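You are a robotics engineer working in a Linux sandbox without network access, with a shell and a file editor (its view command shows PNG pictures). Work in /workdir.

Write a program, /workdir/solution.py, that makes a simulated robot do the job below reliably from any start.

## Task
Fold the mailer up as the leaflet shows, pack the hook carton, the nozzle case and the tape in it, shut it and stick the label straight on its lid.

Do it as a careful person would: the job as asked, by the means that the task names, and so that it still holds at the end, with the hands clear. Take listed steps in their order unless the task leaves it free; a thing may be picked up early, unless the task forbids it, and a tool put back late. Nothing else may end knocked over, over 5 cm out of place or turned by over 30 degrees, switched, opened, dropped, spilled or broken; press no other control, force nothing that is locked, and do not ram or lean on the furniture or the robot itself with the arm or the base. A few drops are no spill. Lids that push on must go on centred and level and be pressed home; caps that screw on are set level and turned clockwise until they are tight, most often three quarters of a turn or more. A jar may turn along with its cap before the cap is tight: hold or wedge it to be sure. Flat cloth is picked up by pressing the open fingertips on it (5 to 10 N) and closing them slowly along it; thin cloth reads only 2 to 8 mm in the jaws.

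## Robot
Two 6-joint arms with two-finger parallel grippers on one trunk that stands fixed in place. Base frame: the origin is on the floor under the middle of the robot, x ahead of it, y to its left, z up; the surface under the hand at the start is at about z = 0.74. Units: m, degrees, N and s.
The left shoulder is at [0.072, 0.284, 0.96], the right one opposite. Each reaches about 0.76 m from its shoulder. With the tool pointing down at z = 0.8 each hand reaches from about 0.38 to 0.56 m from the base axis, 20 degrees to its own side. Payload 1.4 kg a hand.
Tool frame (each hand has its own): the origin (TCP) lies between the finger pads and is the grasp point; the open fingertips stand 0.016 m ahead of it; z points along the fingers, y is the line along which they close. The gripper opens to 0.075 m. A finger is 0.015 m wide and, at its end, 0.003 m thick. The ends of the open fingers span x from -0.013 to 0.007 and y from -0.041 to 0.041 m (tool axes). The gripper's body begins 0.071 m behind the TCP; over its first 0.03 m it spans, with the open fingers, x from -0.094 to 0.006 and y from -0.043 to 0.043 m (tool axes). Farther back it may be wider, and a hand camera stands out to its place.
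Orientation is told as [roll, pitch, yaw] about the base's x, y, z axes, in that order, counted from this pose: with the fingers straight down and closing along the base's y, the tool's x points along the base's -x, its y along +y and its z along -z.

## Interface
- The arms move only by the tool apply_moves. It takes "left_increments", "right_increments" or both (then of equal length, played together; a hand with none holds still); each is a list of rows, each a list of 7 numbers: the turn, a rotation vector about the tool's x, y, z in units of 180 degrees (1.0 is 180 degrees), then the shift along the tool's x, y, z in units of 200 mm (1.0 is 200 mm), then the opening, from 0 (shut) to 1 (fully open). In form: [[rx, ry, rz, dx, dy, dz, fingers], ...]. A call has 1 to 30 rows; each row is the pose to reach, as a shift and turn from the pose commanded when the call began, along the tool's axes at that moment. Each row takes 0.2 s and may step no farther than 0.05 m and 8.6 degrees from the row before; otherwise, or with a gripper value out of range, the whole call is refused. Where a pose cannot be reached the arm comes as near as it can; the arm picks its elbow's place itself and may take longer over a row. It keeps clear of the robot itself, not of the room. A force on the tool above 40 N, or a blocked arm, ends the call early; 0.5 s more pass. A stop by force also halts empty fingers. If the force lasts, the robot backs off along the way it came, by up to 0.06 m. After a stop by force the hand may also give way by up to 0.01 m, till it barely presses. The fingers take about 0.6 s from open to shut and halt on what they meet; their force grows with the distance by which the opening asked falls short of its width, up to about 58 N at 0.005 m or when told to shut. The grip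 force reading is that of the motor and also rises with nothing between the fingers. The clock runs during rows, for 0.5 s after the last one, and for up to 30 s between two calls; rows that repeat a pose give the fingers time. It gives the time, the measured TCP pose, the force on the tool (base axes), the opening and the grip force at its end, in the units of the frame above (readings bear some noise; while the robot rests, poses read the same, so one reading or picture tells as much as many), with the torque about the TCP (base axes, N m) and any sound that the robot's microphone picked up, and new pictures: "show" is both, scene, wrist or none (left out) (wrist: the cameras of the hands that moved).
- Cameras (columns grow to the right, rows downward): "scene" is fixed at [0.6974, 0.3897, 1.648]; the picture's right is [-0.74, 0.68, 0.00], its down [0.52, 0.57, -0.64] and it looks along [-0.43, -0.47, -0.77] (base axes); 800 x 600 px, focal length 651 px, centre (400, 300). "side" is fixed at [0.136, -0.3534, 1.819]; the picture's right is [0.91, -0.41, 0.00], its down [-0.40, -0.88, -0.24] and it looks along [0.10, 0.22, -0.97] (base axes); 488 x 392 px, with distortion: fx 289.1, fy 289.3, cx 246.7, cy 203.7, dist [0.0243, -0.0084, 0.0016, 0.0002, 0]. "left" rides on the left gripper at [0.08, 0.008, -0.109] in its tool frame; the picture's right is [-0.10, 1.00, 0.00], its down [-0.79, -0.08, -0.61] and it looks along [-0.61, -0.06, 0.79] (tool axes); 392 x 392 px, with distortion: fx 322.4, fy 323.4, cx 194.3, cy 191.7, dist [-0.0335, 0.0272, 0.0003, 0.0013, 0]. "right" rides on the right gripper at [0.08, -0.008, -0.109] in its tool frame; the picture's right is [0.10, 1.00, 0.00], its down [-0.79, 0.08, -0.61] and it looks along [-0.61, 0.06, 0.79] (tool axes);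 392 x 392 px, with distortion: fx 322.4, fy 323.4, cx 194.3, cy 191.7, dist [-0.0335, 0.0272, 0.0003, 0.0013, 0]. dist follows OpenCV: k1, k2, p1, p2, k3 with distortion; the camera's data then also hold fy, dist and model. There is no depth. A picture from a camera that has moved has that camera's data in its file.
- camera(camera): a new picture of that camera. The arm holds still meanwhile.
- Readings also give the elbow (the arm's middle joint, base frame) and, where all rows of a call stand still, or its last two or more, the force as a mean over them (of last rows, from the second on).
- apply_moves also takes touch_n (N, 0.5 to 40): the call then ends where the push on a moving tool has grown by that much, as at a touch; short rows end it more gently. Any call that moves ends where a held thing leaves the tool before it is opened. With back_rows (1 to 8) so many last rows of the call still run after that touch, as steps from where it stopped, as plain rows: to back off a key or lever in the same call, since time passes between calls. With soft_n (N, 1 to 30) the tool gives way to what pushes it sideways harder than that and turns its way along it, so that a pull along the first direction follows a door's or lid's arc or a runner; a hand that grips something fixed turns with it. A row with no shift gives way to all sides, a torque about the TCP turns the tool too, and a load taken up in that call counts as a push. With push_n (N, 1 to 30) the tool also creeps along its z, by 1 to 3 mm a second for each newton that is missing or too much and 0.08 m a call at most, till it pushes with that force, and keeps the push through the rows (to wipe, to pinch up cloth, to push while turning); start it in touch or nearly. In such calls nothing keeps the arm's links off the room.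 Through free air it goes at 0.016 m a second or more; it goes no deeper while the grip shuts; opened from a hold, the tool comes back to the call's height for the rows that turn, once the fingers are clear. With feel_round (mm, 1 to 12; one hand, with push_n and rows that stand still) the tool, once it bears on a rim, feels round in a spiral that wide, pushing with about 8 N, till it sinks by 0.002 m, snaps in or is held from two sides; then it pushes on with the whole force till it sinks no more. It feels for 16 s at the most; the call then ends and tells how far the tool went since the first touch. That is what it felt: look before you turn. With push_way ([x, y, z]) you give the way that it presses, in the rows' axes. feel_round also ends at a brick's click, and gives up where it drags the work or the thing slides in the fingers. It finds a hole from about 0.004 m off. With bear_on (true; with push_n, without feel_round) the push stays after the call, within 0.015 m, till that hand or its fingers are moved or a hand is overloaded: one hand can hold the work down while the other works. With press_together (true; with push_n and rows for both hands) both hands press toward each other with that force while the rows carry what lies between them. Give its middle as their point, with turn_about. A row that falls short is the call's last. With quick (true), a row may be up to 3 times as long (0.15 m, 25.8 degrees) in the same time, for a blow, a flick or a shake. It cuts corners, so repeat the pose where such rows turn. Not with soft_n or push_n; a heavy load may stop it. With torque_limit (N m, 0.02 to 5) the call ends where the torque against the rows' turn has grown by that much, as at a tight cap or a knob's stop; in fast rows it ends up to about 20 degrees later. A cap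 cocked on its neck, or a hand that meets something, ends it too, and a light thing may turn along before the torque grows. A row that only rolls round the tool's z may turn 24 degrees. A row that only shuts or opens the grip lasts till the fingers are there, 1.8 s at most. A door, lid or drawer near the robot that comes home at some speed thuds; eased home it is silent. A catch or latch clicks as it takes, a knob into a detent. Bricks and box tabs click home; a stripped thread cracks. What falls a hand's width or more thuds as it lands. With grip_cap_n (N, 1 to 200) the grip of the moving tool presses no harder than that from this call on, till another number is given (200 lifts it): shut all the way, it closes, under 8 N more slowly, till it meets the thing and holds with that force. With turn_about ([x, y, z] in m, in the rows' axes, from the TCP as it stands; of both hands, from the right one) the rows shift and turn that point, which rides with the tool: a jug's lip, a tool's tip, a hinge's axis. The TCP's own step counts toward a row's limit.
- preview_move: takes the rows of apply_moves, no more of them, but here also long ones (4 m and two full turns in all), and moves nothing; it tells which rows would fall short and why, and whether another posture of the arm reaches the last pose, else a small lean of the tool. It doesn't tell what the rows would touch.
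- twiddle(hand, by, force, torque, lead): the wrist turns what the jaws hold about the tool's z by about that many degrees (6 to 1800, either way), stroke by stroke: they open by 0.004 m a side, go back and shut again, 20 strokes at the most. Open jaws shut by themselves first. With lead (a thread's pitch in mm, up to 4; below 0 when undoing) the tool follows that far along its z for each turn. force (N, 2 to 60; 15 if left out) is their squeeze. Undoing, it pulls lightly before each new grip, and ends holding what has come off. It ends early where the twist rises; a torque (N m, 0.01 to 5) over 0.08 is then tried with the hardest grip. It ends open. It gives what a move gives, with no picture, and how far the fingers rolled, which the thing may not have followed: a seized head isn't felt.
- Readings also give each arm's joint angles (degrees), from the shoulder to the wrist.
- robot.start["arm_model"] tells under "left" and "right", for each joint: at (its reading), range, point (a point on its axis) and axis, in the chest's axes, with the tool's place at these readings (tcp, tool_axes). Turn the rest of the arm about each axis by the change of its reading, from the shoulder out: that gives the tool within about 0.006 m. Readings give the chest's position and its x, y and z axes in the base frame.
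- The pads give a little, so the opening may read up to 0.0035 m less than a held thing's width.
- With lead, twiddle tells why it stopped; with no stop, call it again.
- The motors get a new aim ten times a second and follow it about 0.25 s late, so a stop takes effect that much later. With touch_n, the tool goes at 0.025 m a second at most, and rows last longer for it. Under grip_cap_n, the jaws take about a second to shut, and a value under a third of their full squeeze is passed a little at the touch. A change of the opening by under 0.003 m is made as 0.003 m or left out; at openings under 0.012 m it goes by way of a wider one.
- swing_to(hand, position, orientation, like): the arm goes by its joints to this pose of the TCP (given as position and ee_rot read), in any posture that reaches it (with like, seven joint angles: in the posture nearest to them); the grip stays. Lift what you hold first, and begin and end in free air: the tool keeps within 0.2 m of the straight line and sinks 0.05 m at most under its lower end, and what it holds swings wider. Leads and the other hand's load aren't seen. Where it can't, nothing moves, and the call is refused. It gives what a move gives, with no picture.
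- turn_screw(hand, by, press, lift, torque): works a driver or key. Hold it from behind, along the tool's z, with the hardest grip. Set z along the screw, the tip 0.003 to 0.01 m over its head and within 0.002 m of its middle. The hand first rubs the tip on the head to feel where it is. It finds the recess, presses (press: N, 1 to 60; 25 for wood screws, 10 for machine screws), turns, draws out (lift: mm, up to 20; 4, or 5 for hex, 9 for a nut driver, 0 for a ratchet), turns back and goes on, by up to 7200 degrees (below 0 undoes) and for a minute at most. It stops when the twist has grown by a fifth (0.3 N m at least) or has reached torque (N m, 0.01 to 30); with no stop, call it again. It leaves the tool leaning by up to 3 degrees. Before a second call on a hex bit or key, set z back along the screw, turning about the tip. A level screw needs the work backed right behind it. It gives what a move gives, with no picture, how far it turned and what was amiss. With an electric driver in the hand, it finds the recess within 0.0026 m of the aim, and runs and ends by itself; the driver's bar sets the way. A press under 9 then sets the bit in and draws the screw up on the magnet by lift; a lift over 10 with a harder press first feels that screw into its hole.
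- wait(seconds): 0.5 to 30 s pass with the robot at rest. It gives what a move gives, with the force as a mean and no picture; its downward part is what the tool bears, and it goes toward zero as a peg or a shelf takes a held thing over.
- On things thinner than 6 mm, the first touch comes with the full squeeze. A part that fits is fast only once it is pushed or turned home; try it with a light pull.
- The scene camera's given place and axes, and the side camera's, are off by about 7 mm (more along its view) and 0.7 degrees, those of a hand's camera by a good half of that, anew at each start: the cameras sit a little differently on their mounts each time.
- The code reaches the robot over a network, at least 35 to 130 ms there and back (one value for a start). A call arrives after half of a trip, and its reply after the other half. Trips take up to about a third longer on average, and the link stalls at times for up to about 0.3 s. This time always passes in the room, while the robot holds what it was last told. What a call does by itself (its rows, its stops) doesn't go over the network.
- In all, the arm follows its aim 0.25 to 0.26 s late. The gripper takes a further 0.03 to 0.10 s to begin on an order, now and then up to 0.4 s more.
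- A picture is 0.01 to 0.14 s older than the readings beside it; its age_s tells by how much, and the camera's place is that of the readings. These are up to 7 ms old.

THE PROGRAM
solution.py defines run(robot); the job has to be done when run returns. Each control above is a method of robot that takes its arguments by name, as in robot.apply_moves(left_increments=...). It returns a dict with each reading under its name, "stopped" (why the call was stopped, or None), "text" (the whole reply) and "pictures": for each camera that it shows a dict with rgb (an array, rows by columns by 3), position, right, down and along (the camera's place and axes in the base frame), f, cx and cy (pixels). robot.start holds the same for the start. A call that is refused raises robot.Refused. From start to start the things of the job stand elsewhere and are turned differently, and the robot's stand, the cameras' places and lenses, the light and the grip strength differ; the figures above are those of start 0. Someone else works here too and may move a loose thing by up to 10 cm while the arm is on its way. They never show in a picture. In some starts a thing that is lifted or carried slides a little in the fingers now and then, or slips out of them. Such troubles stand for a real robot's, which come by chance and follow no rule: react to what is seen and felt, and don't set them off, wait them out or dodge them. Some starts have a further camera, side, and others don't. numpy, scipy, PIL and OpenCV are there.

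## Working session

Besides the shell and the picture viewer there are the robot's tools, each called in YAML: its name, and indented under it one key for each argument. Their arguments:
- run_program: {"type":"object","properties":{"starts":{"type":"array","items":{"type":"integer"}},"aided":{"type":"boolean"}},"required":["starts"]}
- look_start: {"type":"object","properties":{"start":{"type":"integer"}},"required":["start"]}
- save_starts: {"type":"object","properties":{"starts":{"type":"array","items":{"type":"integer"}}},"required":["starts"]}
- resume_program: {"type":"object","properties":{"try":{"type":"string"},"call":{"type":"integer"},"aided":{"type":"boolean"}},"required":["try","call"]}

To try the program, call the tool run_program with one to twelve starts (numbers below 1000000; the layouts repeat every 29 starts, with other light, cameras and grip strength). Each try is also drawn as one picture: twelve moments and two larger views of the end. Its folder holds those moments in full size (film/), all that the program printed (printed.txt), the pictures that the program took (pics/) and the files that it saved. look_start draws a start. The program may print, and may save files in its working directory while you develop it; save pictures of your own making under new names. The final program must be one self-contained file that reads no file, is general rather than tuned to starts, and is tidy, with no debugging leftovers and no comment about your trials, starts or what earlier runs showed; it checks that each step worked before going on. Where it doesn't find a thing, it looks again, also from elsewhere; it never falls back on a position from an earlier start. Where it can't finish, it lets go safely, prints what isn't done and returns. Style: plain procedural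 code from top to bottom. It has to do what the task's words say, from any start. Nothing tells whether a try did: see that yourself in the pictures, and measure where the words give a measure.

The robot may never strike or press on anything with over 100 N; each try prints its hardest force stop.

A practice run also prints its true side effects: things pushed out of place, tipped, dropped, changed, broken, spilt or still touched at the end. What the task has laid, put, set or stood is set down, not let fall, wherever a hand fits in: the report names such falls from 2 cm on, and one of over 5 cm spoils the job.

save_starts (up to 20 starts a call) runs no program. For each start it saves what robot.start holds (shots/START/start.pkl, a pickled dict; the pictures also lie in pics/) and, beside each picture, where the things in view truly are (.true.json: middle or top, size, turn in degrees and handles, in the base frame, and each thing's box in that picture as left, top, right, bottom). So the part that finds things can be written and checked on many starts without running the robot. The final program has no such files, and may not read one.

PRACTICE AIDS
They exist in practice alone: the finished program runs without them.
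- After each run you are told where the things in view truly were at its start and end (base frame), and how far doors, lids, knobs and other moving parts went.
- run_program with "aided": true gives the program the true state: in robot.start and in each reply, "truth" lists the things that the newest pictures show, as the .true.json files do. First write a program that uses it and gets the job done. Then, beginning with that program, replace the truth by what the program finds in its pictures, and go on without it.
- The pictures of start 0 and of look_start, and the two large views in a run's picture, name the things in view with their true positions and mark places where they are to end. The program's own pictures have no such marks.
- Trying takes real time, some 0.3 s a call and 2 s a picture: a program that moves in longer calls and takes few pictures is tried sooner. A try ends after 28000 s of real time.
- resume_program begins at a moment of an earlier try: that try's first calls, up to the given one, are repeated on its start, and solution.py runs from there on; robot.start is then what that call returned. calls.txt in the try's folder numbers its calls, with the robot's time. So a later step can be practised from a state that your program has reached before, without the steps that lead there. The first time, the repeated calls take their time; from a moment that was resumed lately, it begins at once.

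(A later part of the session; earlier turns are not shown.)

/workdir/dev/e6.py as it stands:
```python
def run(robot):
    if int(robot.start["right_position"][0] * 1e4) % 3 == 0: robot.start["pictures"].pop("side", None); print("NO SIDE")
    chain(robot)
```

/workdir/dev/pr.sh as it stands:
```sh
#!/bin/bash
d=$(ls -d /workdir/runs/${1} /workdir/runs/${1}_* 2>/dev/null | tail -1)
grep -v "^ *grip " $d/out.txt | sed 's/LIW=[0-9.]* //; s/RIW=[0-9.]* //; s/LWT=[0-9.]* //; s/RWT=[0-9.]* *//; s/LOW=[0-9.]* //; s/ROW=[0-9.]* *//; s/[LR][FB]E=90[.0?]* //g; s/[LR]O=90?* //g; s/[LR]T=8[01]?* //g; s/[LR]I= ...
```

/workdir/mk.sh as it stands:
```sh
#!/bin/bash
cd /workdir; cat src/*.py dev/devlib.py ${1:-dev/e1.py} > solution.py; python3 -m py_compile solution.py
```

```bash
cd /workdir && dev/pr.sh 134_start129 | sed 's/\[ /[/g; s/ \]/]/g'
```

```text
search hook carton 0.81
close look 0.88 [4. -5. 0.]
 spot error [0.4 -3.6] -2
gripped 32 False r tip [146.3 -411.6 9.2] lag [2.3 0.2 -0.8] rot [-0.2 -0.5 0.] F [-2.6 -0.8 2.1] op 47.2 
seen_inside:2 c461 t602 (397 -14 -0) moved -1 1 0 err [1.3 1.1 -0.4] tilt 0.9 sh 0.95 
packed hook carton 0.84 [-6.1 18.]
 items hook -9 15 11 y-15 t0
beside r tip [-6.4 17.2 16.1] lag [-0.3 -0.7 1.1] rot [-0.2 0.1 -0.1] F [0.3 -0.4 1.1] op 65.9 
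regripped r tip [-6.1 17.1 13.5] lag [0. -0.8 0.5] rot [-0.2 -0. -0.1] F [-1.8 0.2 0.3] op 51.5 
down r tip [7.9 49.7 15.] lag [0.9 -0.3 2.] rot [-0. -0.3 -0.1] F [-0.1 0.2 6.4] op 50.3 
seen_inside:2 c475 t623 (398 -11 -1) moved 1 3 -1 err [2.3 0.9 -0.] tilt 0.9 sh 0.93 
packed hook carton 0.85 [5. 50.1]
 items hook 4 47 11 y-7 t0
search nozzle case 0.82
close look 0.94 [2. -5. -5.]
 spot error [0.5 -4.2] -2
gripped 32 False r tip [69.2 -433.1 9.9] lag [-0.2 -0.5 -0.1] rot [-0.2 -0. -0.2] F [-2.2 0.5 0.6] op 39.8 
seen_inside:2 c495 t657 (398 -11 -1) moved -0 -0 0 err [2.2 0.7 0.] tilt 0.9 sh 0.92 
packed nozzle case 0.74 [-17.5 -24.3]
 items hook 4 47 11 y-7 t0 nozz -18 -26 11 y10 t0
beside r tip [-8. -22.1 15.4] lag [-1. 0.2 0.4] rot [0.1 -0.1 0.1] F [-0.6 -1.7 0.8] op 56.6 
regripped r tip [-7.6 -21.3 12.6] lag [-0.6 1. -0.4] rot [0.4 -0.3 0.] F [1. 1.1 2.] op 42.5 
down r tip [15.4 -0.6 14.] lag [-0.6 -0.6 1.] rot [-0.2 -0.1 0.1] F [-1.7 -0.4 3.4] op 42.1 
seen_inside:2 c509 t677 (403 -11 -0) moved 5 1 1 err [1.9 0.4 0.] tilt 0.9 sh 0.93 
packed nozzle case 0.86 [0. 0.]
 items hook 5 51 11 y-5 t0 nozz -1 -3 11 y7 t0
search tape 0.63
close look 0.81 [-2. -6. 0.]
 spot error [-2.4 -3.8] 82
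gripped 32 False r tip [-19. -445.5 9.6] lag [-0.1 -1.4 -0.4] rot [-0.1 -0.3 0.1] F [1.2 -0.6 2.8] op 48.0 
down r tip [8.8 -52.7 15.5] lag [2.2 -0.7 2.5] rot [-0. -0.5 -0.1] F [-0.9 0.1 8.3] op 48.0 
seen_inside:2 c532 t708 (401 -15 0) moved -2 -4 1 err [0.8 0.3 -0.3] tilt 1.0 sh 0.93 
packed tape 0.50 [5.7 -48.]
 items hook 5 54 11 y-0 t0 nozz 4 10 11 y-1 t0 tape 5 -51 11 y-57 t0
CK 4 call 533 t 712.3 wall 1441
```

```bash
cd /workdir && dev/pr.sh 130_start137 | grep -B6 -A5 "STOP" | sed 's/\[ /[/g; s/ \]/]/g'; cat src/i_label.py
```

```text
pinch_ears:18 c280 t395 (395 -137 -1) moved -0 1 0 err [-1.4 -1.6 -0.6] tilt 0.5 sh 0.94 back=77/77 LBE=79/79
pinch_ears:29 c288 t402 (395 -136 -1) moved 1 1 -0 err [-1.3 -0.2 -0.2] tilt 0.7 sh 0.91 back=89 LFE=91/92 LBE=90/92 LO=32/37 LT=16/7 RO=37/
lean l tip [4.2 91. 4.] lag [22.3 -15.9 20.4] rot [-3.2 -5.8 1.2] F [1.6 -2. 19.5] op 2.2 
lock_sides:5 c297 t410 (394 -138 -1) moved -1 -2 -0 err [-1.4 -1.5 -0.1] tilt 0.4 sh 0.79 front=87/87 LO=30/37 LT=17/7 RO=45 RT=13
astride r tip [-8.2 -75.4 60.4] lag [1.8 1.6 2.4] rot [0.3 -0.3 -0.4] F [0.4 0.1 3.2] op 67.1 
squeezed r tip [-4.4 -86.8 26.2] lag [3.6 3.2 2.2] rot [1.1 -0.4 -0.4] F [-1.5 -4.5 2.1] op 18.9 
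STOP stopped in row 3 (right hand): the force on the tool passed its limit 
SHORT stopped in row 3 (right hand): the force on the tool passed its limit at 43 N (the readings are from after the stop); the commanded po
squeezed r tip [-2.9 -87.8 26.] lag [-0. 0. 0.] rot [0. 0. 0.] F [-0.7 -3.5 4.3] op 14.5 stopped in row 3 (right hand): the force on the t
squeezed r tip [-2.3 -89.7 23.1] lag [9.7 0.3 3.1] rot [-0.1 -2.3 -0.2] F [3.5 1.3 6.1] op 8.6 
SOUND heard: click, click
lean r tip [3.9 -92.6 16.4] lag [38.6 7. 22.8] rot [1.8 -9.4 -1.] F [-3. 1.2 15.5] op 8.8 


# ---------------------------------------------------------------- the label

LABEL_PLACE = -20  # v of the label's middle on the lid, mm


def label_grip(dip, slant, u, v, z, opening=0.0, roll=0.0):
    """Stop for the lower pad, with the jaws over and under the label's near edge.

    The hand slants in from the left, and the plane between its jaws dips toward the label's far edge.
    """
    axes = turn(X, roll) @ turn(Y, dip) @ turn(Z, -slant) @ np.column_stack([-Y, -Z, X])
    return np.array([u, v, z], float), axes, opening, 1


def on_corner(dip, back=0):
    """Place along u and height of the pinch when the label's near strip is bent up by the dip."""
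    out, z = polar(dip, 17 + back)
    return -15 - out, z - 1.5


def choose_scoop(place):
    """Dip and slant at which the left hand reaches the label, and a stop from which it sees it."""
    choices = []
    for dips, slants in (((35, 45, 30, 55), (20, 25, 30, 15, 10)), ((45, 55, 65), (20, 30, 38, 45))):
        for dip, slant in ((dip, slant) for dip in dips for slant in slants):
            stops = [label_grip(dip, slant, u, v, FEEDER + z, opening, roll) for u, v, z, opening, roll in (
                (-60, 15, 60, 40, 0), (-62, 40, -8, 30, 0), (-30, 40, 10, 30, 0), (-30, 40, 80, 0, 24))]
            choices.append(([at("left", *stop, pose=place) for stop in stops], (dip, slant, stops[0])))
    return within_reach("left", choices, "label")


def find_label():
    """The label's x, y and yaw and its height (mm) as the left hand sees them, and that hand's dip and slant."""
    place = search("label")
    for _ in range(4):
        dip, slant, stop = choose_scoop(place)
        travel({"left": at("left", *stop, pose=place)})
        S.tag = "find label"  #dev
        view = look("left")
        score, seen = spot(view, "label", place, 0.16, 0.002)
        seen, level, share = fit_label(view, seen, FEEDER) if score > 0.4 else (place, 0, 0)
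        print("label %.2f share %.2f level %.1f" % (score, share, level), (seen - place) * [1000, 1000, 1], dip, slant)  #dev
        judge("label", seen)  #dev
        if share < 0.4:
            park("left")
            place = search("label")
        elif (np.abs(seen - place) < [0.015, 0.015, 8]).all():
            return seen, level, dip, slant
        else:
            place = seen
    raise Failed("the label is not seen well enough")


def take_label():
    """Scoop up the label's free left corner, pinch it and peel the label off sideways. Gives the hand's slant."""
    place, level, dip, slant = find_label()

    def stop(u, v, z, opening=0.0, roll=0.0):
        return label_grip(dip, slant, u, v, level + z, opening, roll)

    opening, (u, z) = np.interp(dip, [35, 65], [26, 42]), on_corner(dip)
    under = min(-36, -43.5 + 8 / np.tan(np.radians(dip)))
    trace("left", [stop(-62, 44, 30, opening), stop(-62, 44, -8, opening)], place, step=0.015)
    trace("left", [stop(under, 40, -8, opening)], place, step=0.008)
    trace("left", [stop(under, 40, -2, opening), stop(u, 40, z, opening)], place, step=0.005)
    trace("left", [stop(u, 40, z)], place, rest=3, grip_cap_n=200)
    lab("shut", "left")  #dev
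    way = [stop(*([0, line, 0] + turn(X, roll) @ [u, 40 - line, z]), roll=roll)
           for roll, line in ((8, 28), (16, 25), (24, 15), (24, -10), (24, -50), (24, -150))]
    trace("left", way, place, step=0.005, swing=3)
    lab("off", "left", "scene")  #dev
    return slant


def label_error(held):
    """How far the label lies from its place on the lid (u, v in mm, yaw) as the right hand sees both from above."""
    view = look("right")
    guess = np.r_[S.pose[:2] * 1000, 0, 0, 0, S.pose[2], [S.folds[hinge] for hinge in HINGES]]
    state, _ = fit_mailer([view], guess, np.r_[8, 8, 3, 1, 1, 3, np.full(len(HINGES), 0.3)])
    axes = turn(Z, state[5])[:2, :2]
    wanted = np.r_[(state[:2] + axes @ [0.5, LABEL_PLACE]) / 1000, state[5]]
    seen, level, share = fit_label(view, wanted, LID + state[2] + 1, held)
    error = np.r_[(seen - wanted)[:2] @ axes * 1000, seen[2] - wanted[2]]
    print("label error", error, "level %.1f share %.2f" % (level - state[2], share), (state - guess)[:6])  #dev
    lab("   ")  #dev
    return error if share > 0.4 else None


def lay_label(slant):
    """Rest the label's far edge on the lid and slide it straight, pin that edge and draw the lower finger out.

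    Laid flat it would stick at once. Tells whether there was a label in the hand.
    """
    def stop(u, v, z, opening=0.0):
        return label_grip(30, slant, u, v, LID + 8 + z, opening)

    (u, z), (out, up) = on_corner(30), on_corner(30, 40)
    origin, axes = frame_of(S.pose)
    place = np.r_[(origin + axes @ [-0.001, LABEL_PLACE / 1000, 0])[:2], S.pose[2]]
    travel({"left": at("left", *stop(u, 40, 80), pose=place), "right": at("right", *VIEWPOINTS["lid"])})
    trace("left", [stop(u, 40, z)], place, step=0.008)
    S.tag = "laid"  #dev
    for attempt in range(5):
        error = label_error(held=True)
        if error is None and not attempt:
            trace("left", [stop(u, 40, 80)], place)
            return False
        if error is None or (np.abs(error) < [1.5, 3, 1.2]).all():
            break
        place = place - np.r_[axes[:2, :2] @ error[:2] / 1000, error[2]]
        trace("left", [stop(u, 40, z)], place, step=0.004, swing=2)
    pin = stance(0, 10, 22)
    travel({"right": at("right", (32, 50, 110), pin, 0)})
    trace("right", [((32, 40, LID + 8), pin)], step=0.012)
    trace("right", [((32, 40, LID - 2), pin)], step=0.004)
    bear_down(12, "right")
    rep("pinned", "right")  #dev
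    lab("pinned", "scene")  #dev
    trace("left", [stop(u, 40, z - 5, 12)], place, rest=3)
    trace("left", [stop(out, 40, up - 7, 12)], place, step=0.005)
    lab("free", "scene")  #dev
    trace("left", [stop(out, 80, 70, 12)], place)
    park("left")
    return True


def press_label():
    """Dab the label down all over, from its far edge to its near one; wiping would drag the box along."""
    axes, depth = stance(0, 10, 10), LID - lag("right")[2]
    way = [((32, 40, LID + 12), axes)]
    for u, columns in ((32, 1), (0, -1), (-30, 1)):
        for v in (60, 40, 20, 0, -20)[::columns]:
            way += [((u, v, z), axes) for z in (LID + 8, depth, depth, depth, LID + 8)]
    trace("right", way, step=0.02)
    trace("right", [((-40, 60, LID + 70), axes)])


def label():
    for _ in range(3):
        park(*HANDS)
        if lay_label(take_label()):
            break
    else:
        raise Failed("the label is not caught")
    press_label()
    locate("right", viewpoint="lid")
    error = label_error(held=False)
    park("right")
    if error is None or abs(error[2]) > 5:
        raise Failed("the label does not lie straight on the lid")
```

```bash
cd /workdir && ./mk.sh dev/e6.py
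```

```text
(no output)
```

run_program:
  starts: [155,156,158,159,160,161,162,163,164,165,170,173]
  aided: true

```text
start 155: the program ran to its end; ended at 852 s after 668 calls; force stops 0; side effects: none; picture: runs/135_start155/film.png
truly, at the start (base frame, m): mailer middle [0.43, -0.177, 0.741], turned -101.0 degrees; hook carton middle [0.544, -0.429, 0.752], turned 69.0 degrees; mailer inside top [0.433, -0.178, 0.743], turned -101.0 degrees; nozzle case middle [0.616, -0.463, 0.752], turned 59.0 degrees; tape middle [0.688, -0.497, 0.752], turned -115.0 degrees; label middle [0.461, 0.259, 0.815], turned -101.0 degrees; mailer right front ear middle [0.324, -0.272, 0.741], turned to -0.0 degrees (shut 90.0, open 0.0); mailer right wall top middle [0.398, -0.336, 0.741], turned to 0.0 degrees (shut 90.0, open 0.0); mailer right inner wall middle [0.391, -0.37, 0.741], turned to 0.0 degrees (shut 90.0, open 0.0); mailer right outer wall middle [0.405, -0.301, 0.741], turned to -0.0 degrees (shut 90.0, open 0.0); mailer left front ear middle [0.369, -0.049, 0.741], turned to -0.0 degrees (shut 90.0, open 0.0); mailer front wall middle [0.345, -0.16, 0.741], turned to 0.0 degrees (shut 90.0, open 0.0); mailer right back ear middle [0.49, -0.306, 0.741], turned to 0.0 degrees (shut 90.0, open 0.0); mailer left outer wall middle [0.455, -0.054, 0.741], turned to -0.0 degrees (shut 90.0, open 0.0); mailer left wall top middle [0.462, -0.019, 0.741], turned to 0.0 degrees (shut 90.0, open 0.0); mailer left inner wall middle [0.469, 0.016, 0.741], turned to 0.0 degrees (shut 90.0, open 0.0)
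truly, at the end (base frame, m): mailer middle [0.425, -0.077, 0.741], turned -107.0 degrees; hook carton middle [0.454, -0.023, 0.751], turned -17.0 degrees; nozzle case middle [0.441, -0.065, 0.751], turned 162.0 degrees; label middle [0.461, 0.259, 0.815], turned -101.0 degrees; mailer right wall top middle [0.399, -0.163, 0.807], turned to 81.8 degrees (shut 90.0, open 0.0); mailer right lid wing middle [0.4, -0.155, 0.791], turned to 88.9 degrees (shut 90.0, open 0.0); mailer right outer wall middle [0.398, -0.166, 0.774], turned to 89.6 degrees (shut 90.0, open 0.0); mailer right inner wall middle [0.4, -0.16, 0.776], turned to 97.5 degrees (shut 90.0, open 0.0); mailer lid middle [0.427, -0.078, 0.815], turned to 80.9 degrees (shut 90.0, open 0.0); mailer tuck flap middle [0.377, -0.063, 0.794], turned to 97.2 degrees (shut 90.0, open 0.0); mailer front wall middle [0.373, -0.061, 0.774], turned to 89.6 degrees (shut 90.0, open 0.0); mailer back wall middle [0.477, -0.092, 0.774], turned to 89.8 degrees (shut 90.0, open 0.0); mailer left lid wing middle [0.447, 0.003, 0.791], turned to 88.9 degrees (shut 90.0, open 0.0); mailer left wall top middle [0.451, 0.01, 0.807], turned to 81.6 degrees (shut 90.0, open 0.0); mailer left outer wall middle [0.452, 0.013, 0.774], turned to 89.6 degrees (shut 90.0, open 0.0); label feeder middle [0.498, 0.252, 0.777], turned -101.0 degrees
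truly, parts that move: mailer right front ear turns from 90 (shut) to 0 (open) degrees: -0 at the start, -0 to 140.9 on the way, 89.5 at the end; mailer right wall top turns from 90 (shut) to 0 (open) degrees: 0 at the start, 0 to 99 on the way, 81.8 at the end; mailer right inner wall turns from 90 (shut) to 0 (open) degrees: 0 at the start, 0 to 109.5 on the way, 97.5 at the end; mailer right outer wall turns from 90 (shut) to 0 (open) degrees: -0 at the start, -0 to 92.3 on the way, 89.6 at the end; mailer left front ear turns from 90 (shut) to 0 (open) degrees: -0 at the start, -0 to 140.9 on the way, 89.5 at the end; mailer front wall turns from 90 (shut) to 0 (open) degrees: 0 at the start, 0 to 113.2 on the way, 89.6 at the end; mailer right back ear turns from 90 (shut) to 0 (open) degrees: 0 at the start, -11 to 133.3 on the way, 89.8 at the end; mailer left outer wall turns from 90 (shut) to 0 (open) degrees: -0 at the start, -0 to 93.1 on the way, 89.6 at the end
1 222; 2 335; 3 418; 4 511; 5 618; FAILED the lid does not go home

start 156: the program ran to its end; ended at 963 s after 664 calls; force stops 0; side effects: none; picture: runs/135_start156/film.png
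truly, at the start (base frame, m): mailer middle [0.293, 0.022, 0.741], turned -94.0 degrees; hook carton middle [0.491, -0.251, 0.752], turned -42.0 degrees; mailer inside top [0.297, 0.022, 0.743], turned -94.0 degrees; nozzle case middle [0.433, -0.307, 0.752], turned -52.0 degrees; tape middle [0.376, -0.363, 0.752], turned 134.0 degrees; label middle [0.305, 0.425, 0.815], turned -92.0 degrees; order tray middle [0.433, -0.307, 0.746], turned -46.0 degrees; mailer right inner wall middle [0.278, -0.174, 0.741], turned to 0.0 degrees (shut 90.0, open 0.0); mailer right wall top middle [0.281, -0.139, 0.741], turned to 0.0 degrees (shut 90.0, open 0.0); mailer front wall middle [0.207, 0.029, 0.741], turned to 0.0 degrees (shut 90.0, open 0.0); mailer left front ear middle [0.217, 0.142, 0.741], turned to -0.0 degrees (shut 90.0, open 0.0); mailer right back ear middle [0.369, -0.098, 0.741], turned to 0.0 degrees (shut 90.0, open 0.0); mailer right outer wall middle [0.283, -0.103, 0.741], turned to -0.0 degrees (shut 90.0, open 0.0); mailer left outer wall middle [0.303, 0.148, 0.741], turned to -0.0 degrees (shut 90.0, open 0.0); mailer left wall top middle [0.306, 0.184, 0.741], turned to 0.0 degrees (shut 90.0, open 0.0); mailer right lid wing middle [0.456, -0.097, 0.741], turned to 0.0 degrees (shut 90.0, open 0.0)
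truly, at the end (base frame, m): mailer middle [0.416, 0.001, 0.741], turned -104.0 degrees; hook carton middle [0.439, 0.051, 0.751], turned -14.0 degrees; mailer inside top [0.419, 0.0, 0.743], turned -104.0 degrees; nozzle case middle [0.426, 0.007, 0.751], turned -14.0 degrees; tape middle [0.413, -0.048, 0.751], turned 132.0 degrees; label middle [0.411, -0.013, 0.806], turned -104.0 degrees; label feeder middle [0.344, 0.425, 0.777], turned -93.0 degrees; order tray middle [0.433, -0.307, 0.746], turned -46.0 degrees; mailer right wall top middle [0.394, -0.086, 0.807], turned to 81.8 degrees (shut 90.0, open 0.0); mailer right outer wall middle [0.393, -0.09, 0.774], turned to 89.6 degrees (shut 90.0, open 0.0); mailer right front ear middle [0.364, -0.079, 0.773], turned to 89.5 degrees (shut 90.0, open 0.0); mailer right inner wall middle [0.395, -0.083, 0.776], turned to 97.5 degrees (shut 90.0, open 0.0); mailer left front ear middle [0.408, 0.096, 0.773], turned to 89.5 degrees (shut 90.0, open 0.0); mailer left wall top middle [0.437, 0.089, 0.807], turned to 80.8 degrees (shut 90.0, open 0.0); mailer left outer wall middle [0.438, 0.092, 0.774], turned to 89.6 degrees (shut 90.0, open 0.0); mailer left inner wall middle [0.436, 0.085, 0.776], turned to 98.5 degrees (shut 90.0, open 0.0)
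truly, parts that move: mailer right inner wall turns from 90 (shut) to 0 (open) degrees: 0 at the start, 0 to 106.2 on the way, 97.5 at the end; mailer right wall top turns from 90 (shut) to 0 (open) degrees: 0 at the start, 0 to 99.1 on the way, 81.8 at the end; mailer front wall turns from 90 (shut) to 0 (open) degrees: 0 at the start, -0.2 to 112.7 on the way, 89.3 at the end; mailer left front ear turns from 90 (shut) to 0 (open) degrees: -0 at the start, -0 to 139.2 on the way, 89.5 at the end; mailer right back ear turns from 90 (shut) to 0 (open) degrees: 0 at the start, -12.2 to 139.2 on the way, 89.5 at the end; mailer right outer wall turns from 90 (shut) to 0 (open) degrees: -0 at the start, -0 to 91.2 on the way, 89.6 at the end; mailer left outer wall turns from 90 (shut) to 0 (open) degrees: -0 at the start, -0 to 91.8 on the way, 89.6 at the end; mailer left wall top turns from 90 (shut) to 0 (open) degrees: 0 at the start, 0 to 99.1 on the way, 80.8 at the end
1 238; 2 344; 3 421; 4 484; 5 582; 6 627; 7 664;

start 158: the program ran to its end; ended at 939 s after 718 calls; force stops 1, the hardest at 47 N; side effects: none; picture: runs/135_start158/film.png
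truly, at the start (base frame, m): mailer middle [0.357, -0.136, 0.741], turned -105.0 degrees; hook carton middle [0.55, -0.423, 0.752], turned -78.0 degrees; mailer inside top [0.361, -0.137, 0.743], turned -105.0 degrees; nozzle case middle [0.471, -0.434, 0.752], turned -88.0 degrees; tape middle [0.391, -0.446, 0.752], turned 98.0 degrees; label middle [0.415, 0.241, 0.815], turned -89.0 degrees; mailer left front ear middle [0.304, -0.004, 0.741], turned to -0.0 degrees (shut 90.0, open 0.0); mailer front wall middle [0.274, -0.114, 0.741], turned to 0.0 degrees (shut 90.0, open 0.0); mailer left outer wall middle [0.39, -0.014, 0.741], turned to -0.0 degrees (shut 90.0, open 0.0); mailer left wall top middle [0.399, 0.02, 0.741], turned to 0.0 degrees (shut 90.0, open 0.0); mailer left inner wall middle [0.408, 0.054, 0.741], turned to 0.0 degrees (shut 90.0, open 0.0); mailer right inner wall middle [0.307, -0.327, 0.741], turned to 0.0 degrees (shut 90.0, open 0.0); mailer right wall top middle [0.316, -0.293, 0.741], turned to 0.0 degrees (shut 90.0, open 0.0); mailer right front ear middle [0.246, -0.224, 0.741], turned to -0.0 degrees (shut 90.0, open 0.0); mailer right outer wall middle [0.325, -0.258, 0.741], turned to -0.0 degrees (shut 90.0, open 0.0); mailer left back ear middle [0.469, -0.048, 0.741], turned to 0.0 degrees (shut 90.0, open 0.0)
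truly, at the end (base frame, m): label middle [0.425, -0.105, 0.806], turned -107.0 degrees; mailer right wall top middle [0.404, -0.175, 0.806], turned to 93.0 degrees (shut 90.0, open 0.0); order tray middle [0.47, -0.435, 0.746], turned -82.0 degrees; label feeder middle [0.454, 0.241, 0.777], turned -88.0 degrees; mailer right outer wall middle [0.403, -0.178, 0.774], turned to 89.6 degrees (shut 90.0, open 0.0); mailer right lid wing middle [0.408, -0.168, 0.78], turned to 89.1 degrees (shut 90.0, open 0.0); mailer lid middle [0.43, -0.089, 0.804], turned to 91.4 degrees (shut 90.0, open 0.0); mailer front wall middle [0.378, -0.073, 0.774], turned to 89.3 degrees (shut 90.0, open 0.0); mailer back wall middle [0.481, -0.104, 0.774], turned to 91.1 degrees (shut 90.0, open 0.0); mailer left wall top middle [0.456, -0.002, 0.807], turned to 83.0 degrees (shut 90.0, open 0.0); mailer left inner wall middle [0.455, -0.006, 0.775], turned to 96.3 degrees (shut 90.0, open 0.0)
truly, parts that move: mailer left front ear turns from 90 (shut) to 0 (open) degrees: -0 at the start, -0 to 138.9 on the way, 89.5 at the end; mailer front wall turns from 90 (shut) to 0 (open) degrees: 0 at the start, 0 to 112.6 on the way, 89.3 at the end; mailer left outer wall turns from 90 (shut) to 0 (open) degrees: -0 at the start, -0 to 92.5 on the way, 89.6 at the end; mailer left wall top turns from 90 (shut) to 0 (open) degrees: 0 at the start, 0 to 98.5 on the way, 83 at the end; mailer left inner wall turns from 90 (shut) to 0 (open) degrees: 0 at the start, 0 to 110.4 on the way, 96.3 at the end; mailer right inner wall turns from 90 (shut) to 0 (open) degrees: 0 at the start, -0.1 to 102.6 on the way, 86.4 at the end; mailer right wall top turns from 90 (shut) to 0 (open) degrees: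 0 at the start, 0 to 98.8 on the way, 93 at the end; mailer right front ear turns from 90 (shut) to 0 (open) degrees: -0 at the start, -0 to 143 on the way, 89.5 at the end
1 261; 2 374; 3 455; 4 524; 5 632; 6 680; 7 718;

start 159: the program ran to its end; ended at 845 s after 608 calls; force stops 1, the hardest at 40 N; side effects: none; picture: runs/135_start159/film.png
truly, at the start (base frame, m): mailer middle [0.421, 0.048, 0.741], turned -89.0 degrees; hook carton middle [0.571, -0.367, 0.752], turned -148.0 degrees; mailer inside top [0.425, 0.048, 0.743], turned -89.0 degrees; nozzle case middle [0.534, -0.296, 0.752], turned -158.0 degrees; tape middle [0.496, -0.226, 0.752], turned 28.0 degrees; label middle [0.444, 0.428, 0.815], turned -87.0 degrees; mailer left front ear middle [0.335, 0.161, 0.741], turned to -0.0 degrees (shut 90.0, open 0.0); mailer front wall middle [0.335, 0.047, 0.741], turned to 0.0 degrees (shut 90.0, open 0.0); mailer left outer wall middle [0.42, 0.174, 0.741], turned to -0.0 degrees (shut 90.0, open 0.0); mailer left wall top middle [0.419, 0.21, 0.741], turned to 0.0 degrees (shut 90.0, open 0.0); mailer left inner wall middle [0.419, 0.245, 0.741], turned to 0.0 degrees (shut 90.0, open 0.0); mailer right front ear middle [0.338, -0.067, 0.741], turned to -0.0 degrees (shut 90.0, open 0.0); mailer left back ear middle [0.505, 0.163, 0.741], turned to 0.0 degrees (shut 90.0, open 0.0); mailer back wall middle [0.508, 0.049, 0.741], turned to -0.0 degrees (shut 90.0, open 0.0); mailer right outer wall middle [0.423, -0.078, 0.741], turned to -0.0 degrees (shut 90.0, open 0.0); mailer right wall top middle [0.423, -0.114, 0.741], turned to 0.0 degrees (shut 90.0, open 0.0)
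truly, at the end (base frame, m): mailer middle [0.414, -0.023, 0.741], turned -108.0 degrees; hook carton middle [0.439, 0.027, 0.751], turned 159.0 degrees; nozzle case middle [0.422, -0.016, 0.751], turned 158.0 degrees; tape middle [0.402, -0.072, 0.751], turned -1.0 degrees; label middle [0.408, -0.041, 0.806], turned -108.0 degrees; label feeder middle [0.482, 0.431, 0.777], turned -87.0 degrees; mailer right wall top middle [0.386, -0.109, 0.807], turned to 84.4 degrees (shut 90.0, open 0.0); order tray middle [0.534, -0.296, 0.746], turned -152.0 degrees; mailer right outer wall middle [0.385, -0.112, 0.774], turned to 89.6 degrees (shut 90.0, open 0.0); mailer right inner wall middle [0.387, -0.105, 0.775], turned to 95.0 degrees (shut 90.0, open 0.0); mailer right lid wing middle [0.39, -0.102, 0.78], turned to 89.1 degrees (shut 90.0, open 0.0); mailer left front ear middle [0.413, 0.072, 0.773], turned to 89.5 degrees (shut 90.0, open 0.0); mailer left wall top middle [0.442, 0.063, 0.807], turned to 81.5 degrees (shut 90.0, open 0.0); mailer left outer wall middle [0.443, 0.066, 0.774], turned to 89.6 degrees (shut 90.0, open 0.0); mailer left inner wall middle [0.441, 0.059, 0.776], turned to 97.8 degrees (shut 90.0, open 0.0); mailer left lid wing middle [0.441, 0.055, 0.78], turned to 89.1 degrees (shut 90.0, open 0.0)
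truly, parts that move: mailer left front ear turns from 90 (shut) to 0 (open) degrees: -0 at the start, -0 to 143.1 on the way, 89.5 at the end; mailer front wall turns from 90 (shut) to 0 (open) degrees: 0 at the start, 0 to 114.1 on the way, 89.3 at the end; mailer left outer wall turns from 90 (shut) to 0 (open) degrees: -0 at the start, -0 to 90.7 on the way, 89.6 at the end; mailer left wall top turns from 90 (shut) to 0 (open) degrees: 0 at the start, 0 to 98.9 on the way, 81.5 at the end; mailer left inner wall turns from 90 (shut) to 0 (open) degrees: 0 at the start, 0 to 108.9 on the way, 97.8 at the end; mailer right front ear turns from 90 (shut) to 0 (open) degrees: -0 at the start, -0.4 to 139.6 on the way, 89.5 at the end; mailer left back ear turns from 90 (shut) to 0 (open) degrees: 0 at the start, -0.4 to 132 on the way, 89.5 at the end; mailer back wall turns from 90 (shut) to 0 (open) degrees: -0 at the start, -0 to 138.4 on the way, 91.1 at the end
1 181; 2 286; 3 363; 4 426; 5 524; 6 571; 7 608;

start 160: the program ran to its end; ended at 974 s after 725 calls; force stops 0; side effects: none; picture: runs/135_start160/film.png
truly, at the start (base frame, m): mailer middle [0.354, -0.126, 0.741], turned -102.0 degrees; hook carton middle [0.456, -0.382, 0.752], turned 104.0 degrees; mailer inside top [0.358, -0.127, 0.743], turned -102.0 degrees; nozzle case middle [0.535, -0.368, 0.752], turned 94.0 degrees; tape middle [0.614, -0.354, 0.752], turned -80.0 degrees; label middle [0.442, 0.261, 0.815], turned -93.0 degrees; mailer left front ear middle [0.294, 0.003, 0.741], turned to -0.0 degrees (shut 90.0, open 0.0); mailer front wall middle [0.27, -0.109, 0.741], turned to 0.0 degrees (shut 90.0, open 0.0); mailer left outer wall middle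 [0.38, -0.003, 0.741], turned to -0.0 degrees (shut 90.0, open 0.0); mailer left wall top middle [0.387, 0.032, 0.741], turned to 0.0 degrees (shut 90.0, open 0.0); mailer left inner wall middle [0.394, 0.067, 0.741], turned to 0.0 degrees (shut 90.0, open 0.0); mailer right inner wall middle [0.314, -0.319, 0.741], turned to 0.0 degrees (shut 90.0, open 0.0); mailer right wall top middle [0.321, -0.285, 0.741], turned to 0.0 degrees (shut 90.0, open 0.0); mailer right outer wall middle [0.328, -0.25, 0.741], turned to -0.0 degrees (shut 90.0, open 0.0); mailer right back ear middle [0.414, -0.255, 0.741], turned to 0.0 degrees (shut 90.0, open 0.0); mailer left back ear middle [0.461, -0.032, 0.741], turned to 0.0 degrees (shut 90.0, open 0.0)
truly, at the end (base frame, m): label middle [0.417, -0.087, 0.806], turned -106.0 degrees; mailer right wall top middle [0.398, -0.155, 0.807], turned to 81.9 degrees (shut 90.0, open 0.0); mailer right outer wall middle [0.397, -0.159, 0.774], turned to 89.6 degrees (shut 90.0, open 0.0); mailer right inner wall middle [0.399, -0.152, 0.775], turned to 97.4 degrees (shut 90.0, open 0.0); mailer right lid wing middle [0.401, -0.148, 0.78], turned to 89.1 degrees (shut 90.0, open 0.0); label feeder middle [0.481, 0.259, 0.777], turned -93.0 degrees; order tray middle [0.535, -0.368, 0.746], turned 100.0 degrees; mailer lid middle [0.422, -0.068, 0.804], turned to 91.5 degrees (shut 90.0, open 0.0); mailer front wall middle [0.369, -0.054, 0.774], turned to 89.3 degrees (shut 90.0, open 0.0); mailer back wall middle [0.473, -0.082, 0.774], turned to 91.1 degrees (shut 90.0, open 0.0); mailer left wall top middle [0.445, 0.019, 0.807], turned to 80.9 degrees (shut 90.0, open 0.0); mailer left outer wall middle [0.446, 0.022, 0.774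], turned to 89.6 degrees (shut 90.0, open 0.0)
truly, parts that move: mailer left front ear turns from 90 (shut) to 0 (open) degrees: -0 at the start, -0 to 142.6 on the way, 89.5 at the end; mailer front wall turns from 90 (shut) to 0 (open) degrees: 0 at the start, -0.2 to 112.3 on the way, 89.3 at the end; mailer left outer wall turns from 90 (shut) to 0 (open) degrees: -0 at the start, -0 to 92.6 on the way, 89.6 at the end; mailer left wall top turns from 90 (shut) to 0 (open) degrees: 0 at the start, 0 to 99.1 on the way, 80.9 at the end; mailer left inner wall turns from 90 (shut) to 0 (open) degrees: 0 at the start, 0 to 107.9 on the way, 98.4 at the end; mailer right inner wall turns from 90 (shut) to 0 (open) degrees: 0 at the start, -0.1 to 108.2 on the way, 97.4 at the end; mailer right wall top turns from 90 (shut) to 0 (open) degrees: 0 at the start, 0 to 98.9 on the way, 81.9 at the end; mailer right outer wall turns from 90 (shut) to 0 (open) degrees: -0 at the start, -0.2 to 91.1 on the way, 89.6 at the end
1 257; 2 372; 3 453; 4 533; 5 640; 6 687; 7 725;

start 161: the program ran to its end; ended at 876 s after 639 calls; force stops 0; side effects: none; picture: runs/135_start161/film.png
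truly, at the start (base frame, m): mailer middle [0.472, 0.001, 0.741], turned -95.0 degrees; hook carton middle [0.502, -0.283, 0.752], turned 1.0 degrees; mailer inside top [0.476, 0.0, 0.743], turned -95.0 degrees; nozzle case middle [0.498, -0.363, 0.752], turned -9.0 degrees; tape middle [0.494, -0.443, 0.752], turned 177.0 degrees; label middle [0.538, 0.352, 0.815], turned -83.0 degrees; mailer right front ear middle [0.379, -0.106, 0.741], turned to -0.0 degrees (shut 90.0, open 0.0); mailer right inner wall middle [0.457, -0.196, 0.741], turned to 0.0 degrees (shut 90.0, open 0.0); mailer right wall top middle [0.46, -0.161, 0.741], turned to 0.0 degrees (shut 90.0, open 0.0); mailer right outer wall middle [0.462, -0.125, 0.741], turned to -0.0 degrees (shut 90.0, open 0.0); order tray middle [0.498, -0.363, 0.746], turned -3.0 degrees; mailer front wall middle [0.387, 0.007, 0.741], turned to 0.0 degrees (shut 90.0, open 0.0); mailer right back ear middle [0.548, -0.12, 0.741], turned to 0.0 degrees (shut 90.0, open 0.0); label feeder middle [0.575, 0.356, 0.777], turned -83.0 degrees; mailer left inner wall middle [0.488, 0.197, 0.741], turned to 0.0 degrees (shut 90.0, open 0.0); mailer left front ear middle [0.397, 0.121, 0.741], turned to -0.0 degrees (shut 90.0, open 0.0)
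truly, at the end (base frame, m): mailer middle [0.41, -0.042, 0.741], turned -108.0 degrees; hook carton middle [0.44, 0.007, 0.751], turned -20.0 degrees; mailer inside top [0.414, -0.043, 0.743], turned -108.0 degrees; nozzle case middle [0.425, -0.039, 0.751], turned -18.0 degrees; tape middle [0.403, -0.093, 0.751], turned 177.0 degrees; label middle [0.404, -0.061, 0.806], turned -107.0 degrees; order tray middle [0.498, -0.363, 0.746], turned -3.0 degrees; mailer right wall top middle [0.383, -0.128, 0.807], turned to 80.7 degrees (shut 90.0, open 0.0); mailer right outer wall middle [0.382, -0.131, 0.774], turned to 89.6 degrees (shut 90.0, open 0.0); mailer right front ear middle [0.354, -0.119, 0.773], turned to 89.5 degrees (shut 90.0, open 0.0); mailer right inner wall middle [0.384, -0.124, 0.776], turned to 98.6 degrees (shut 90.0, open 0.0); mailer right lid wing middle [0.386, -0.121, 0.78], turned to 89.1 degrees (shut 90.0, open 0.0); mailer right back ear middle [0.411, -0.137, 0.772], turned to 89.5 degrees (shut 90.0, open 0.0); label feeder middle [0.576, 0.358, 0.777], turned -83.0 degrees; mailer lid middle [0.41, -0.042, 0.804], turned to 91.5 degrees (shut 90.0, open 0.0); mailer left front ear middle [0.408, 0.053, 0.773], turned to 89.5 degrees (shut 90.0, open 0.0)
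truly, parts that move: mailer right front ear turns from 90 (shut) to 0 (open) degrees: -0 at the start, -0 to 141.5 on the way, 89.5 at the end; mailer right inner wall turns from 90 (shut) to 0 (open) degrees: 0 at the start, -0.1 to 111 on the way, 98.6 at the end; mailer right wall top turns from 90 (shut) to 0 (open) degrees: 0 at the start, 0 to 95.3 on the way, 80.7 at the end; mailer right outer wall turns from 90 (shut) to 0 (open) degrees: -0 at the start, -0.1 to 91.3 on the way, 89.6 at the end; mailer front wall turns from 90 (shut) to 0 (open) degrees: 0 at the start, -0.4 to 113.6 on the way, 89.3 at the end; mailer right back ear turns from 90 (shut) to 0 (open) degrees: 0 at the start, -13.6 to 137.5 on the way, 89.5 at the end; mailer left inner wall turns from 90 (shut) to 0 (open) degrees: 0 at the start, 0 to 111.7 on the way, 98.3 at the end; mailer left front ear turns from 90 (shut) to 0 (open) degrees: -0 at the start, -0 to 141.4 on the way, 89.5 at the end
1 209; 2 314; 3 390; 4 453; 5 552; 6 600; 7 639;

start 162: the program ran to its end; ended at 951 s after 734 calls; force stops 0; side effects: none; picture: runs/135_start162/film.png
truly, at the start (base frame, m): mailer middle [0.383, 0.092, 0.741], turned -96.0 degrees; hook carton middle [0.351, -0.219, 0.752], turned 39.0 degrees; mailer inside top [0.387, 0.092, 0.743], turned -96.0 degrees; nozzle case middle [0.397, -0.285, 0.752], turned 29.0 degrees; tape middle [0.442, -0.351, 0.752], turned -145.0 degrees; label middle [0.445, 0.464, 0.815], turned -111.0 degrees; mailer front wall middle [0.297, 0.102, 0.741], turned to 0.0 degrees (shut 90.0, open 0.0); mailer right front ear middle [0.285, -0.012, 0.741], turned to -0.0 degrees (shut 90.0, open 0.0); mailer right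 outer wall middle [0.369, -0.033, 0.741], turned to -0.0 degrees (shut 90.0, open 0.0); mailer left front ear middle [0.311, 0.215, 0.741], turned to -0.0 degrees (shut 90.0, open 0.0); mailer right wall top middle [0.365, -0.069, 0.741], turned to 0.0 degrees (shut 90.0, open 0.0); mailer left outer wall middle [0.397, 0.217, 0.741], turned to -0.0 degrees (shut 90.0, open 0.0); mailer right inner wall middle [0.361, -0.104, 0.741], turned to 0.0 degrees (shut 90.0, open 0.0); mailer back wall middle [0.469, 0.082, 0.741], turned to -0.0 degrees (shut 90.0, open 0.0); mailer right back ear middle [0.455, -0.031, 0.741], turned to 0.0 degrees (shut 90.0, open 0.0); mailer left wall top middle [0.401, 0.253, 0.741], turned to 0.0 degrees (shut 90.0, open 0.0)
truly, at the end (base frame, m): label middle [0.407, -0.036, 0.806], turned -105.0 degrees; order tray middle [0.397, -0.285, 0.746], turned 35.0 degrees; label feeder middle [0.48, 0.451, 0.777], turned -112.0 degrees; mailer right wall top middle [0.386, -0.105, 0.807], turned to 89.8 degrees (shut 90.0, open 0.0); mailer right outer wall middle [0.385, -0.108, 0.774], turned to 89.6 degrees (shut 90.0, open 0.0); mailer right inner wall middle [0.387, -0.101, 0.775], turned to 89.6 degrees (shut 90.0, open 0.0); mailer left wall top middle [0.435, 0.069, 0.807], turned to 81.1 degrees (shut 90.0, open 0.0); mailer left outer wall middle [0.436, 0.072, 0.774], turned to 89.6 degrees (shut 90.0, open 0.0); mailer lid middle [0.411, -0.018, 0.804], turned to 91.4 degrees (shut 90.0, open 0.0); mailer front wall middle [0.358, -0.003, 0.774], turned to 89.3 degrees (shut 90.0, open 0.0)
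truly, parts that move: mailer front wall turns from 90 (shut) to 0 (open) degrees: 0 at the start, -0.2 to 110.8 on the way, 89.3 at the end; mailer right front ear turns from 90 (shut) to 0 (open) degrees: -0 at the start, -0 to 137.6 on the way, 89.5 at the end; mailer right outer wall turns from 90 (shut) to 0 (open) degrees: -0 at the start, -0 to 90.4 on the way, 89.6 at the end; mailer left front ear turns from 90 (shut) to 0 (open) degrees: -0 at the start, -0 to 144 on the way, 89.5 at the end; mailer right wall top turns from 90 (shut) to 0 (open) degrees: 0 at the start, -0.1 to 98.5 on the way, 89.8 at the end; mailer left outer wall turns from 90 (shut) to 0 (open) degrees: -0 at the start, -0 to 91.4 on the way, 89.6 at the end; mailer right inner wall turns from 90 (shut) to 0 (open) degrees: 0 at the start, -0.1 to 111.4 on the way, 89.6 at the end; mailer back wall turns from 90 (shut) to 0 (open) degrees: -0 at the start, -0 to 138.8 on the way, 91.1 at the end
1 270; 2 385; 3 466; 4 535; 5 642; 6 691; 7 734;

start 163: the program ran to its end; ended at 970 s after 727 calls; force stops 0; side effects: none; picture: runs/135_start163/film.png
truly, at the start (base frame, m): mailer middle [0.365, 0.036, 0.741], turned -95.0 degrees; hook carton middle [0.368, -0.311, 0.752], turned 99.0 degrees; mailer inside top [0.369, 0.036, 0.743], turned -95.0 degrees; nozzle case middle [0.447, -0.304, 0.752], turned 89.0 degrees; tape middle [0.527, -0.296, 0.752], turned -85.0 degrees; label middle [0.45, 0.412, 0.815], turned -84.0 degrees; mailer left front ear middle [0.29, 0.156, 0.741], turned to -0.0 degrees (shut 90.0, open 0.0); mailer left outer wall middle [0.375, 0.161, 0.741], turned to -0.0 degrees (shut 90.0, open 0.0); mailer front wall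 middle [0.279, 0.043, 0.741], turned to 0.0 degrees (shut 90.0, open 0.0); mailer left wall top middle [0.378, 0.197, 0.741], turned to 0.0 degrees (shut 90.0, open 0.0); mailer left inner wall middle [0.381, 0.232, 0.741], turned to 0.0 degrees (shut 90.0, open 0.0); mailer left back ear middle [0.459, 0.142, 0.741], turned to 0.0 degrees (shut 90.0, open 0.0); mailer back wall middle [0.451, 0.029, 0.741], turned to -0.0 degrees (shut 90.0, open 0.0); mailer right front ear middle [0.271, -0.07, 0.741], turned to -0.0 degrees (shut 90.0, open 0.0); mailer right outer wall middle [0.354, -0.09, 0.741], turned to -0.0 degrees (shut 90.0, open 0.0); mailer left lid wing middle [0.545, 0.127, 0.741], turned to 0.0 degrees (shut 90.0, open 0.0)
truly, at the end (base frame, m): label middle [0.423, -0.035, 0.806], turned -105.0 degrees; label feeder middle [0.489, 0.417, 0.777], turned -85.0 degrees; order tray middle [0.447, -0.304, 0.746], turned 95.0 degrees; mailer right wall top middle [0.403, -0.103, 0.807], turned to 81.3 degrees (shut 90.0, open 0.0); mailer right outer wall middle [0.402, -0.106, 0.774], turned to 89.6 degrees (shut 90.0, open 0.0); mailer right inner wall middle [0.404, -0.099, 0.776], turned to 98.0 degrees (shut 90.0, open 0.0); mailer left wall top middle [0.453, 0.07, 0.807], turned to 81.6 degrees (shut 90.0, open 0.0); mailer left outer wall middle [0.454, 0.073, 0.774], turned to 89.6 degrees (shut 90.0, open 0.0); mailer lid middle [0.428, -0.016, 0.804], turned to 91.5 degrees (shut 90.0, open 0.0); mailer front wall middle [0.376, -0.001, 0.774], turned to 89.3 degrees (shut 90.0, open 0.0); mailer back wall middle [0.479, -0.031, 0.774], turned to 91.1 degrees (shut 90.0, open 0.0)
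truly, parts that move: mailer left front ear turns from 90 (shut) to 0 (open) degrees: -0 at the start, -0 to 144.2 on the way, 89.5 at the end; mailer left outer wall turns from 90 (shut) to 0 (open) degrees: -0 at the start, -0 to 91.2 on the way, 89.6 at the end; mailer front wall turns from 90 (shut) to 0 (open) degrees: 0 at the start, -0.2 to 112.6 on the way, 89.3 at the end; mailer left wall top turns from 90 (shut) to 0 (open) degrees: 0 at the start, 0 to 99.2 on the way, 81.6 at the end; mailer left inner wall turns from 90 (shut) to 0 (open) degrees: 0 at the start, 0 to 111.1 on the way, 97.7 at the end; mailer left back ear turns from 90 (shut) to 0 (open) degrees: 0 at the start, 0 to 137.2 on the way, 89.5 at the end; mailer back wall turns from 90 (shut) to 0 (open) degrees: -0 at the start, -0 to 139.3 on the way, 91.1 at the end; mailer right front ear turns from 90 (shut) to 0 (open) degrees: -0 at the start, -0.1 to 138.2 on the way, 89.5 at the end
1 249; 2 363; 3 450; 4 528; 5 635; 6 684; 7 727;

start 164: the program ran to its end; ended at 901 s after 674 calls; force stops 0; side effects: none; picture: runs/135_start164/film.png
truly, at the start (base frame, m): mailer middle [0.329, 0.043, 0.741], turned -76.0 degrees; hook carton middle [0.501, -0.29, 0.752], turned -64.0 degrees; mailer inside top [0.333, 0.044, 0.743], turned -76.0 degrees; nozzle case middle [0.427, -0.32, 0.752], turned -74.0 degrees; tape middle [0.353, -0.35, 0.752], turned 112.0 degrees; label middle [0.382, 0.388, 0.815], turned -98.0 degrees; mailer front wall middle [0.246, 0.022, 0.741], turned to 0.0 degrees (shut 90.0, open 0.0); mailer left front ear middle [0.219, 0.133, 0.741], turned to -0.0 degrees (shut 90.0, open 0.0); mailer right front ear middle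 [0.274, -0.088, 0.741], turned to -0.0 degrees (shut 90.0, open 0.0); mailer left outer wall middle [0.299, 0.165, 0.741], turned to -0.0 degrees (shut 90.0, open 0.0); mailer right outer wall middle [0.36, -0.079, 0.741], turned to -0.0 degrees (shut 90.0, open 0.0); mailer back wall middle [0.414, 0.064, 0.741], turned to -0.0 degrees (shut 90.0, open 0.0); mailer left wall top middle [0.29, 0.2, 0.741], turned to 0.0 degrees (shut 90.0, open 0.0); mailer right wall top middle [0.369, -0.114, 0.741], turned to 0.0 degrees (shut 90.0, open 0.0); mailer left back ear middle [0.384, 0.174, 0.741], turned to 0.0 degrees (shut 90.0, open 0.0); mailer right back ear middle [0.44, -0.047, 0.741], turned to 0.0 degrees (shut 90.0, open 0.0)
truly, at the end (base frame, m): label middle [0.412, -0.028, 0.806], turned -106.0 degrees; label feeder middle [0.42, 0.384, 0.777], turned -98.0 degrees; order tray middle [0.427, -0.32, 0.746], turned -68.0 degrees; mailer right wall top middle [0.394, -0.1, 0.807], turned to 82.1 degrees (shut 90.0, open 0.0); mailer right outer wall middle [0.393, -0.103, 0.774], turned to 89.6 degrees (shut 90.0, open 0.0); mailer right inner wall middle [0.395, -0.097, 0.775], turned to 97.2 degrees (shut 90.0, open 0.0); mailer left wall top middle [0.443, 0.073, 0.807], turned to 81.7 degrees (shut 90.0, open 0.0); mailer left outer wall middle [0.444, 0.076, 0.774], turned to 89.6 degrees (shut 90.0, open 0.0); mailer left lid wing middle [0.443, 0.065, 0.78], turned to 89.1 degrees (shut 90.0, open 0.0); mailer lid middle [0.419, -0.014, 0.804], turned to 91.5 degrees (shut 90.0, open 0.0); mailer front wall middle [0.366, 0.001, 0.774], turned to 89.3 degrees (shut 90.0, open 0.0); mailer back wall middle [0.47, -0.028, 0.774], turned to 91.1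 degrees (shut 90.0, open 0.0)
truly, parts that move: mailer front wall turns from 90 (shut) to 0 (open) degrees: 0 at the start, -0.1 to 113.2 on the way, 89.3 at the end; mailer left front ear turns from 90 (shut) to 0 (open) degrees: -0 at the start, -0 to 140 on the way, 89.5 at the end; mailer right front ear turns from 90 (shut) to 0 (open) degrees: -0 at the start, -0 to 141.1 on the way, 89.5 at the end; mailer left outer wall turns from 90 (shut) to 0 (open) degrees: -0 at the start, -0 to 93.2 on the way, 89.6 at the end; mailer right outer wall turns from 90 (shut) to 0 (open) degrees: -0 at the start, -0 to 90.8 on the way, 89.6 at the end; mailer back wall turns from 90 (shut) to 0 (open) degrees: -0 at the start, -0 to 139.2 on the way, 91.1 at the end; mailer left wall top turns from 90 (shut) to 0 (open) degrees: 0 at the start, 0 to 98.7 on the way, 81.7 at the end; mailer right wall top turns from 90 (shut) to 0 (open) degrees: 0 at the start, -0.1 to 98.9 on the way, 82.1 at the end
1 211; 2 324; 3 408; 4 477; 5 585; 6 634; 7 674;

start 165: the program ran to its end; ended at 899 s after 643 calls; force stops 0; side effects: none; picture: runs/135_start165/film.png
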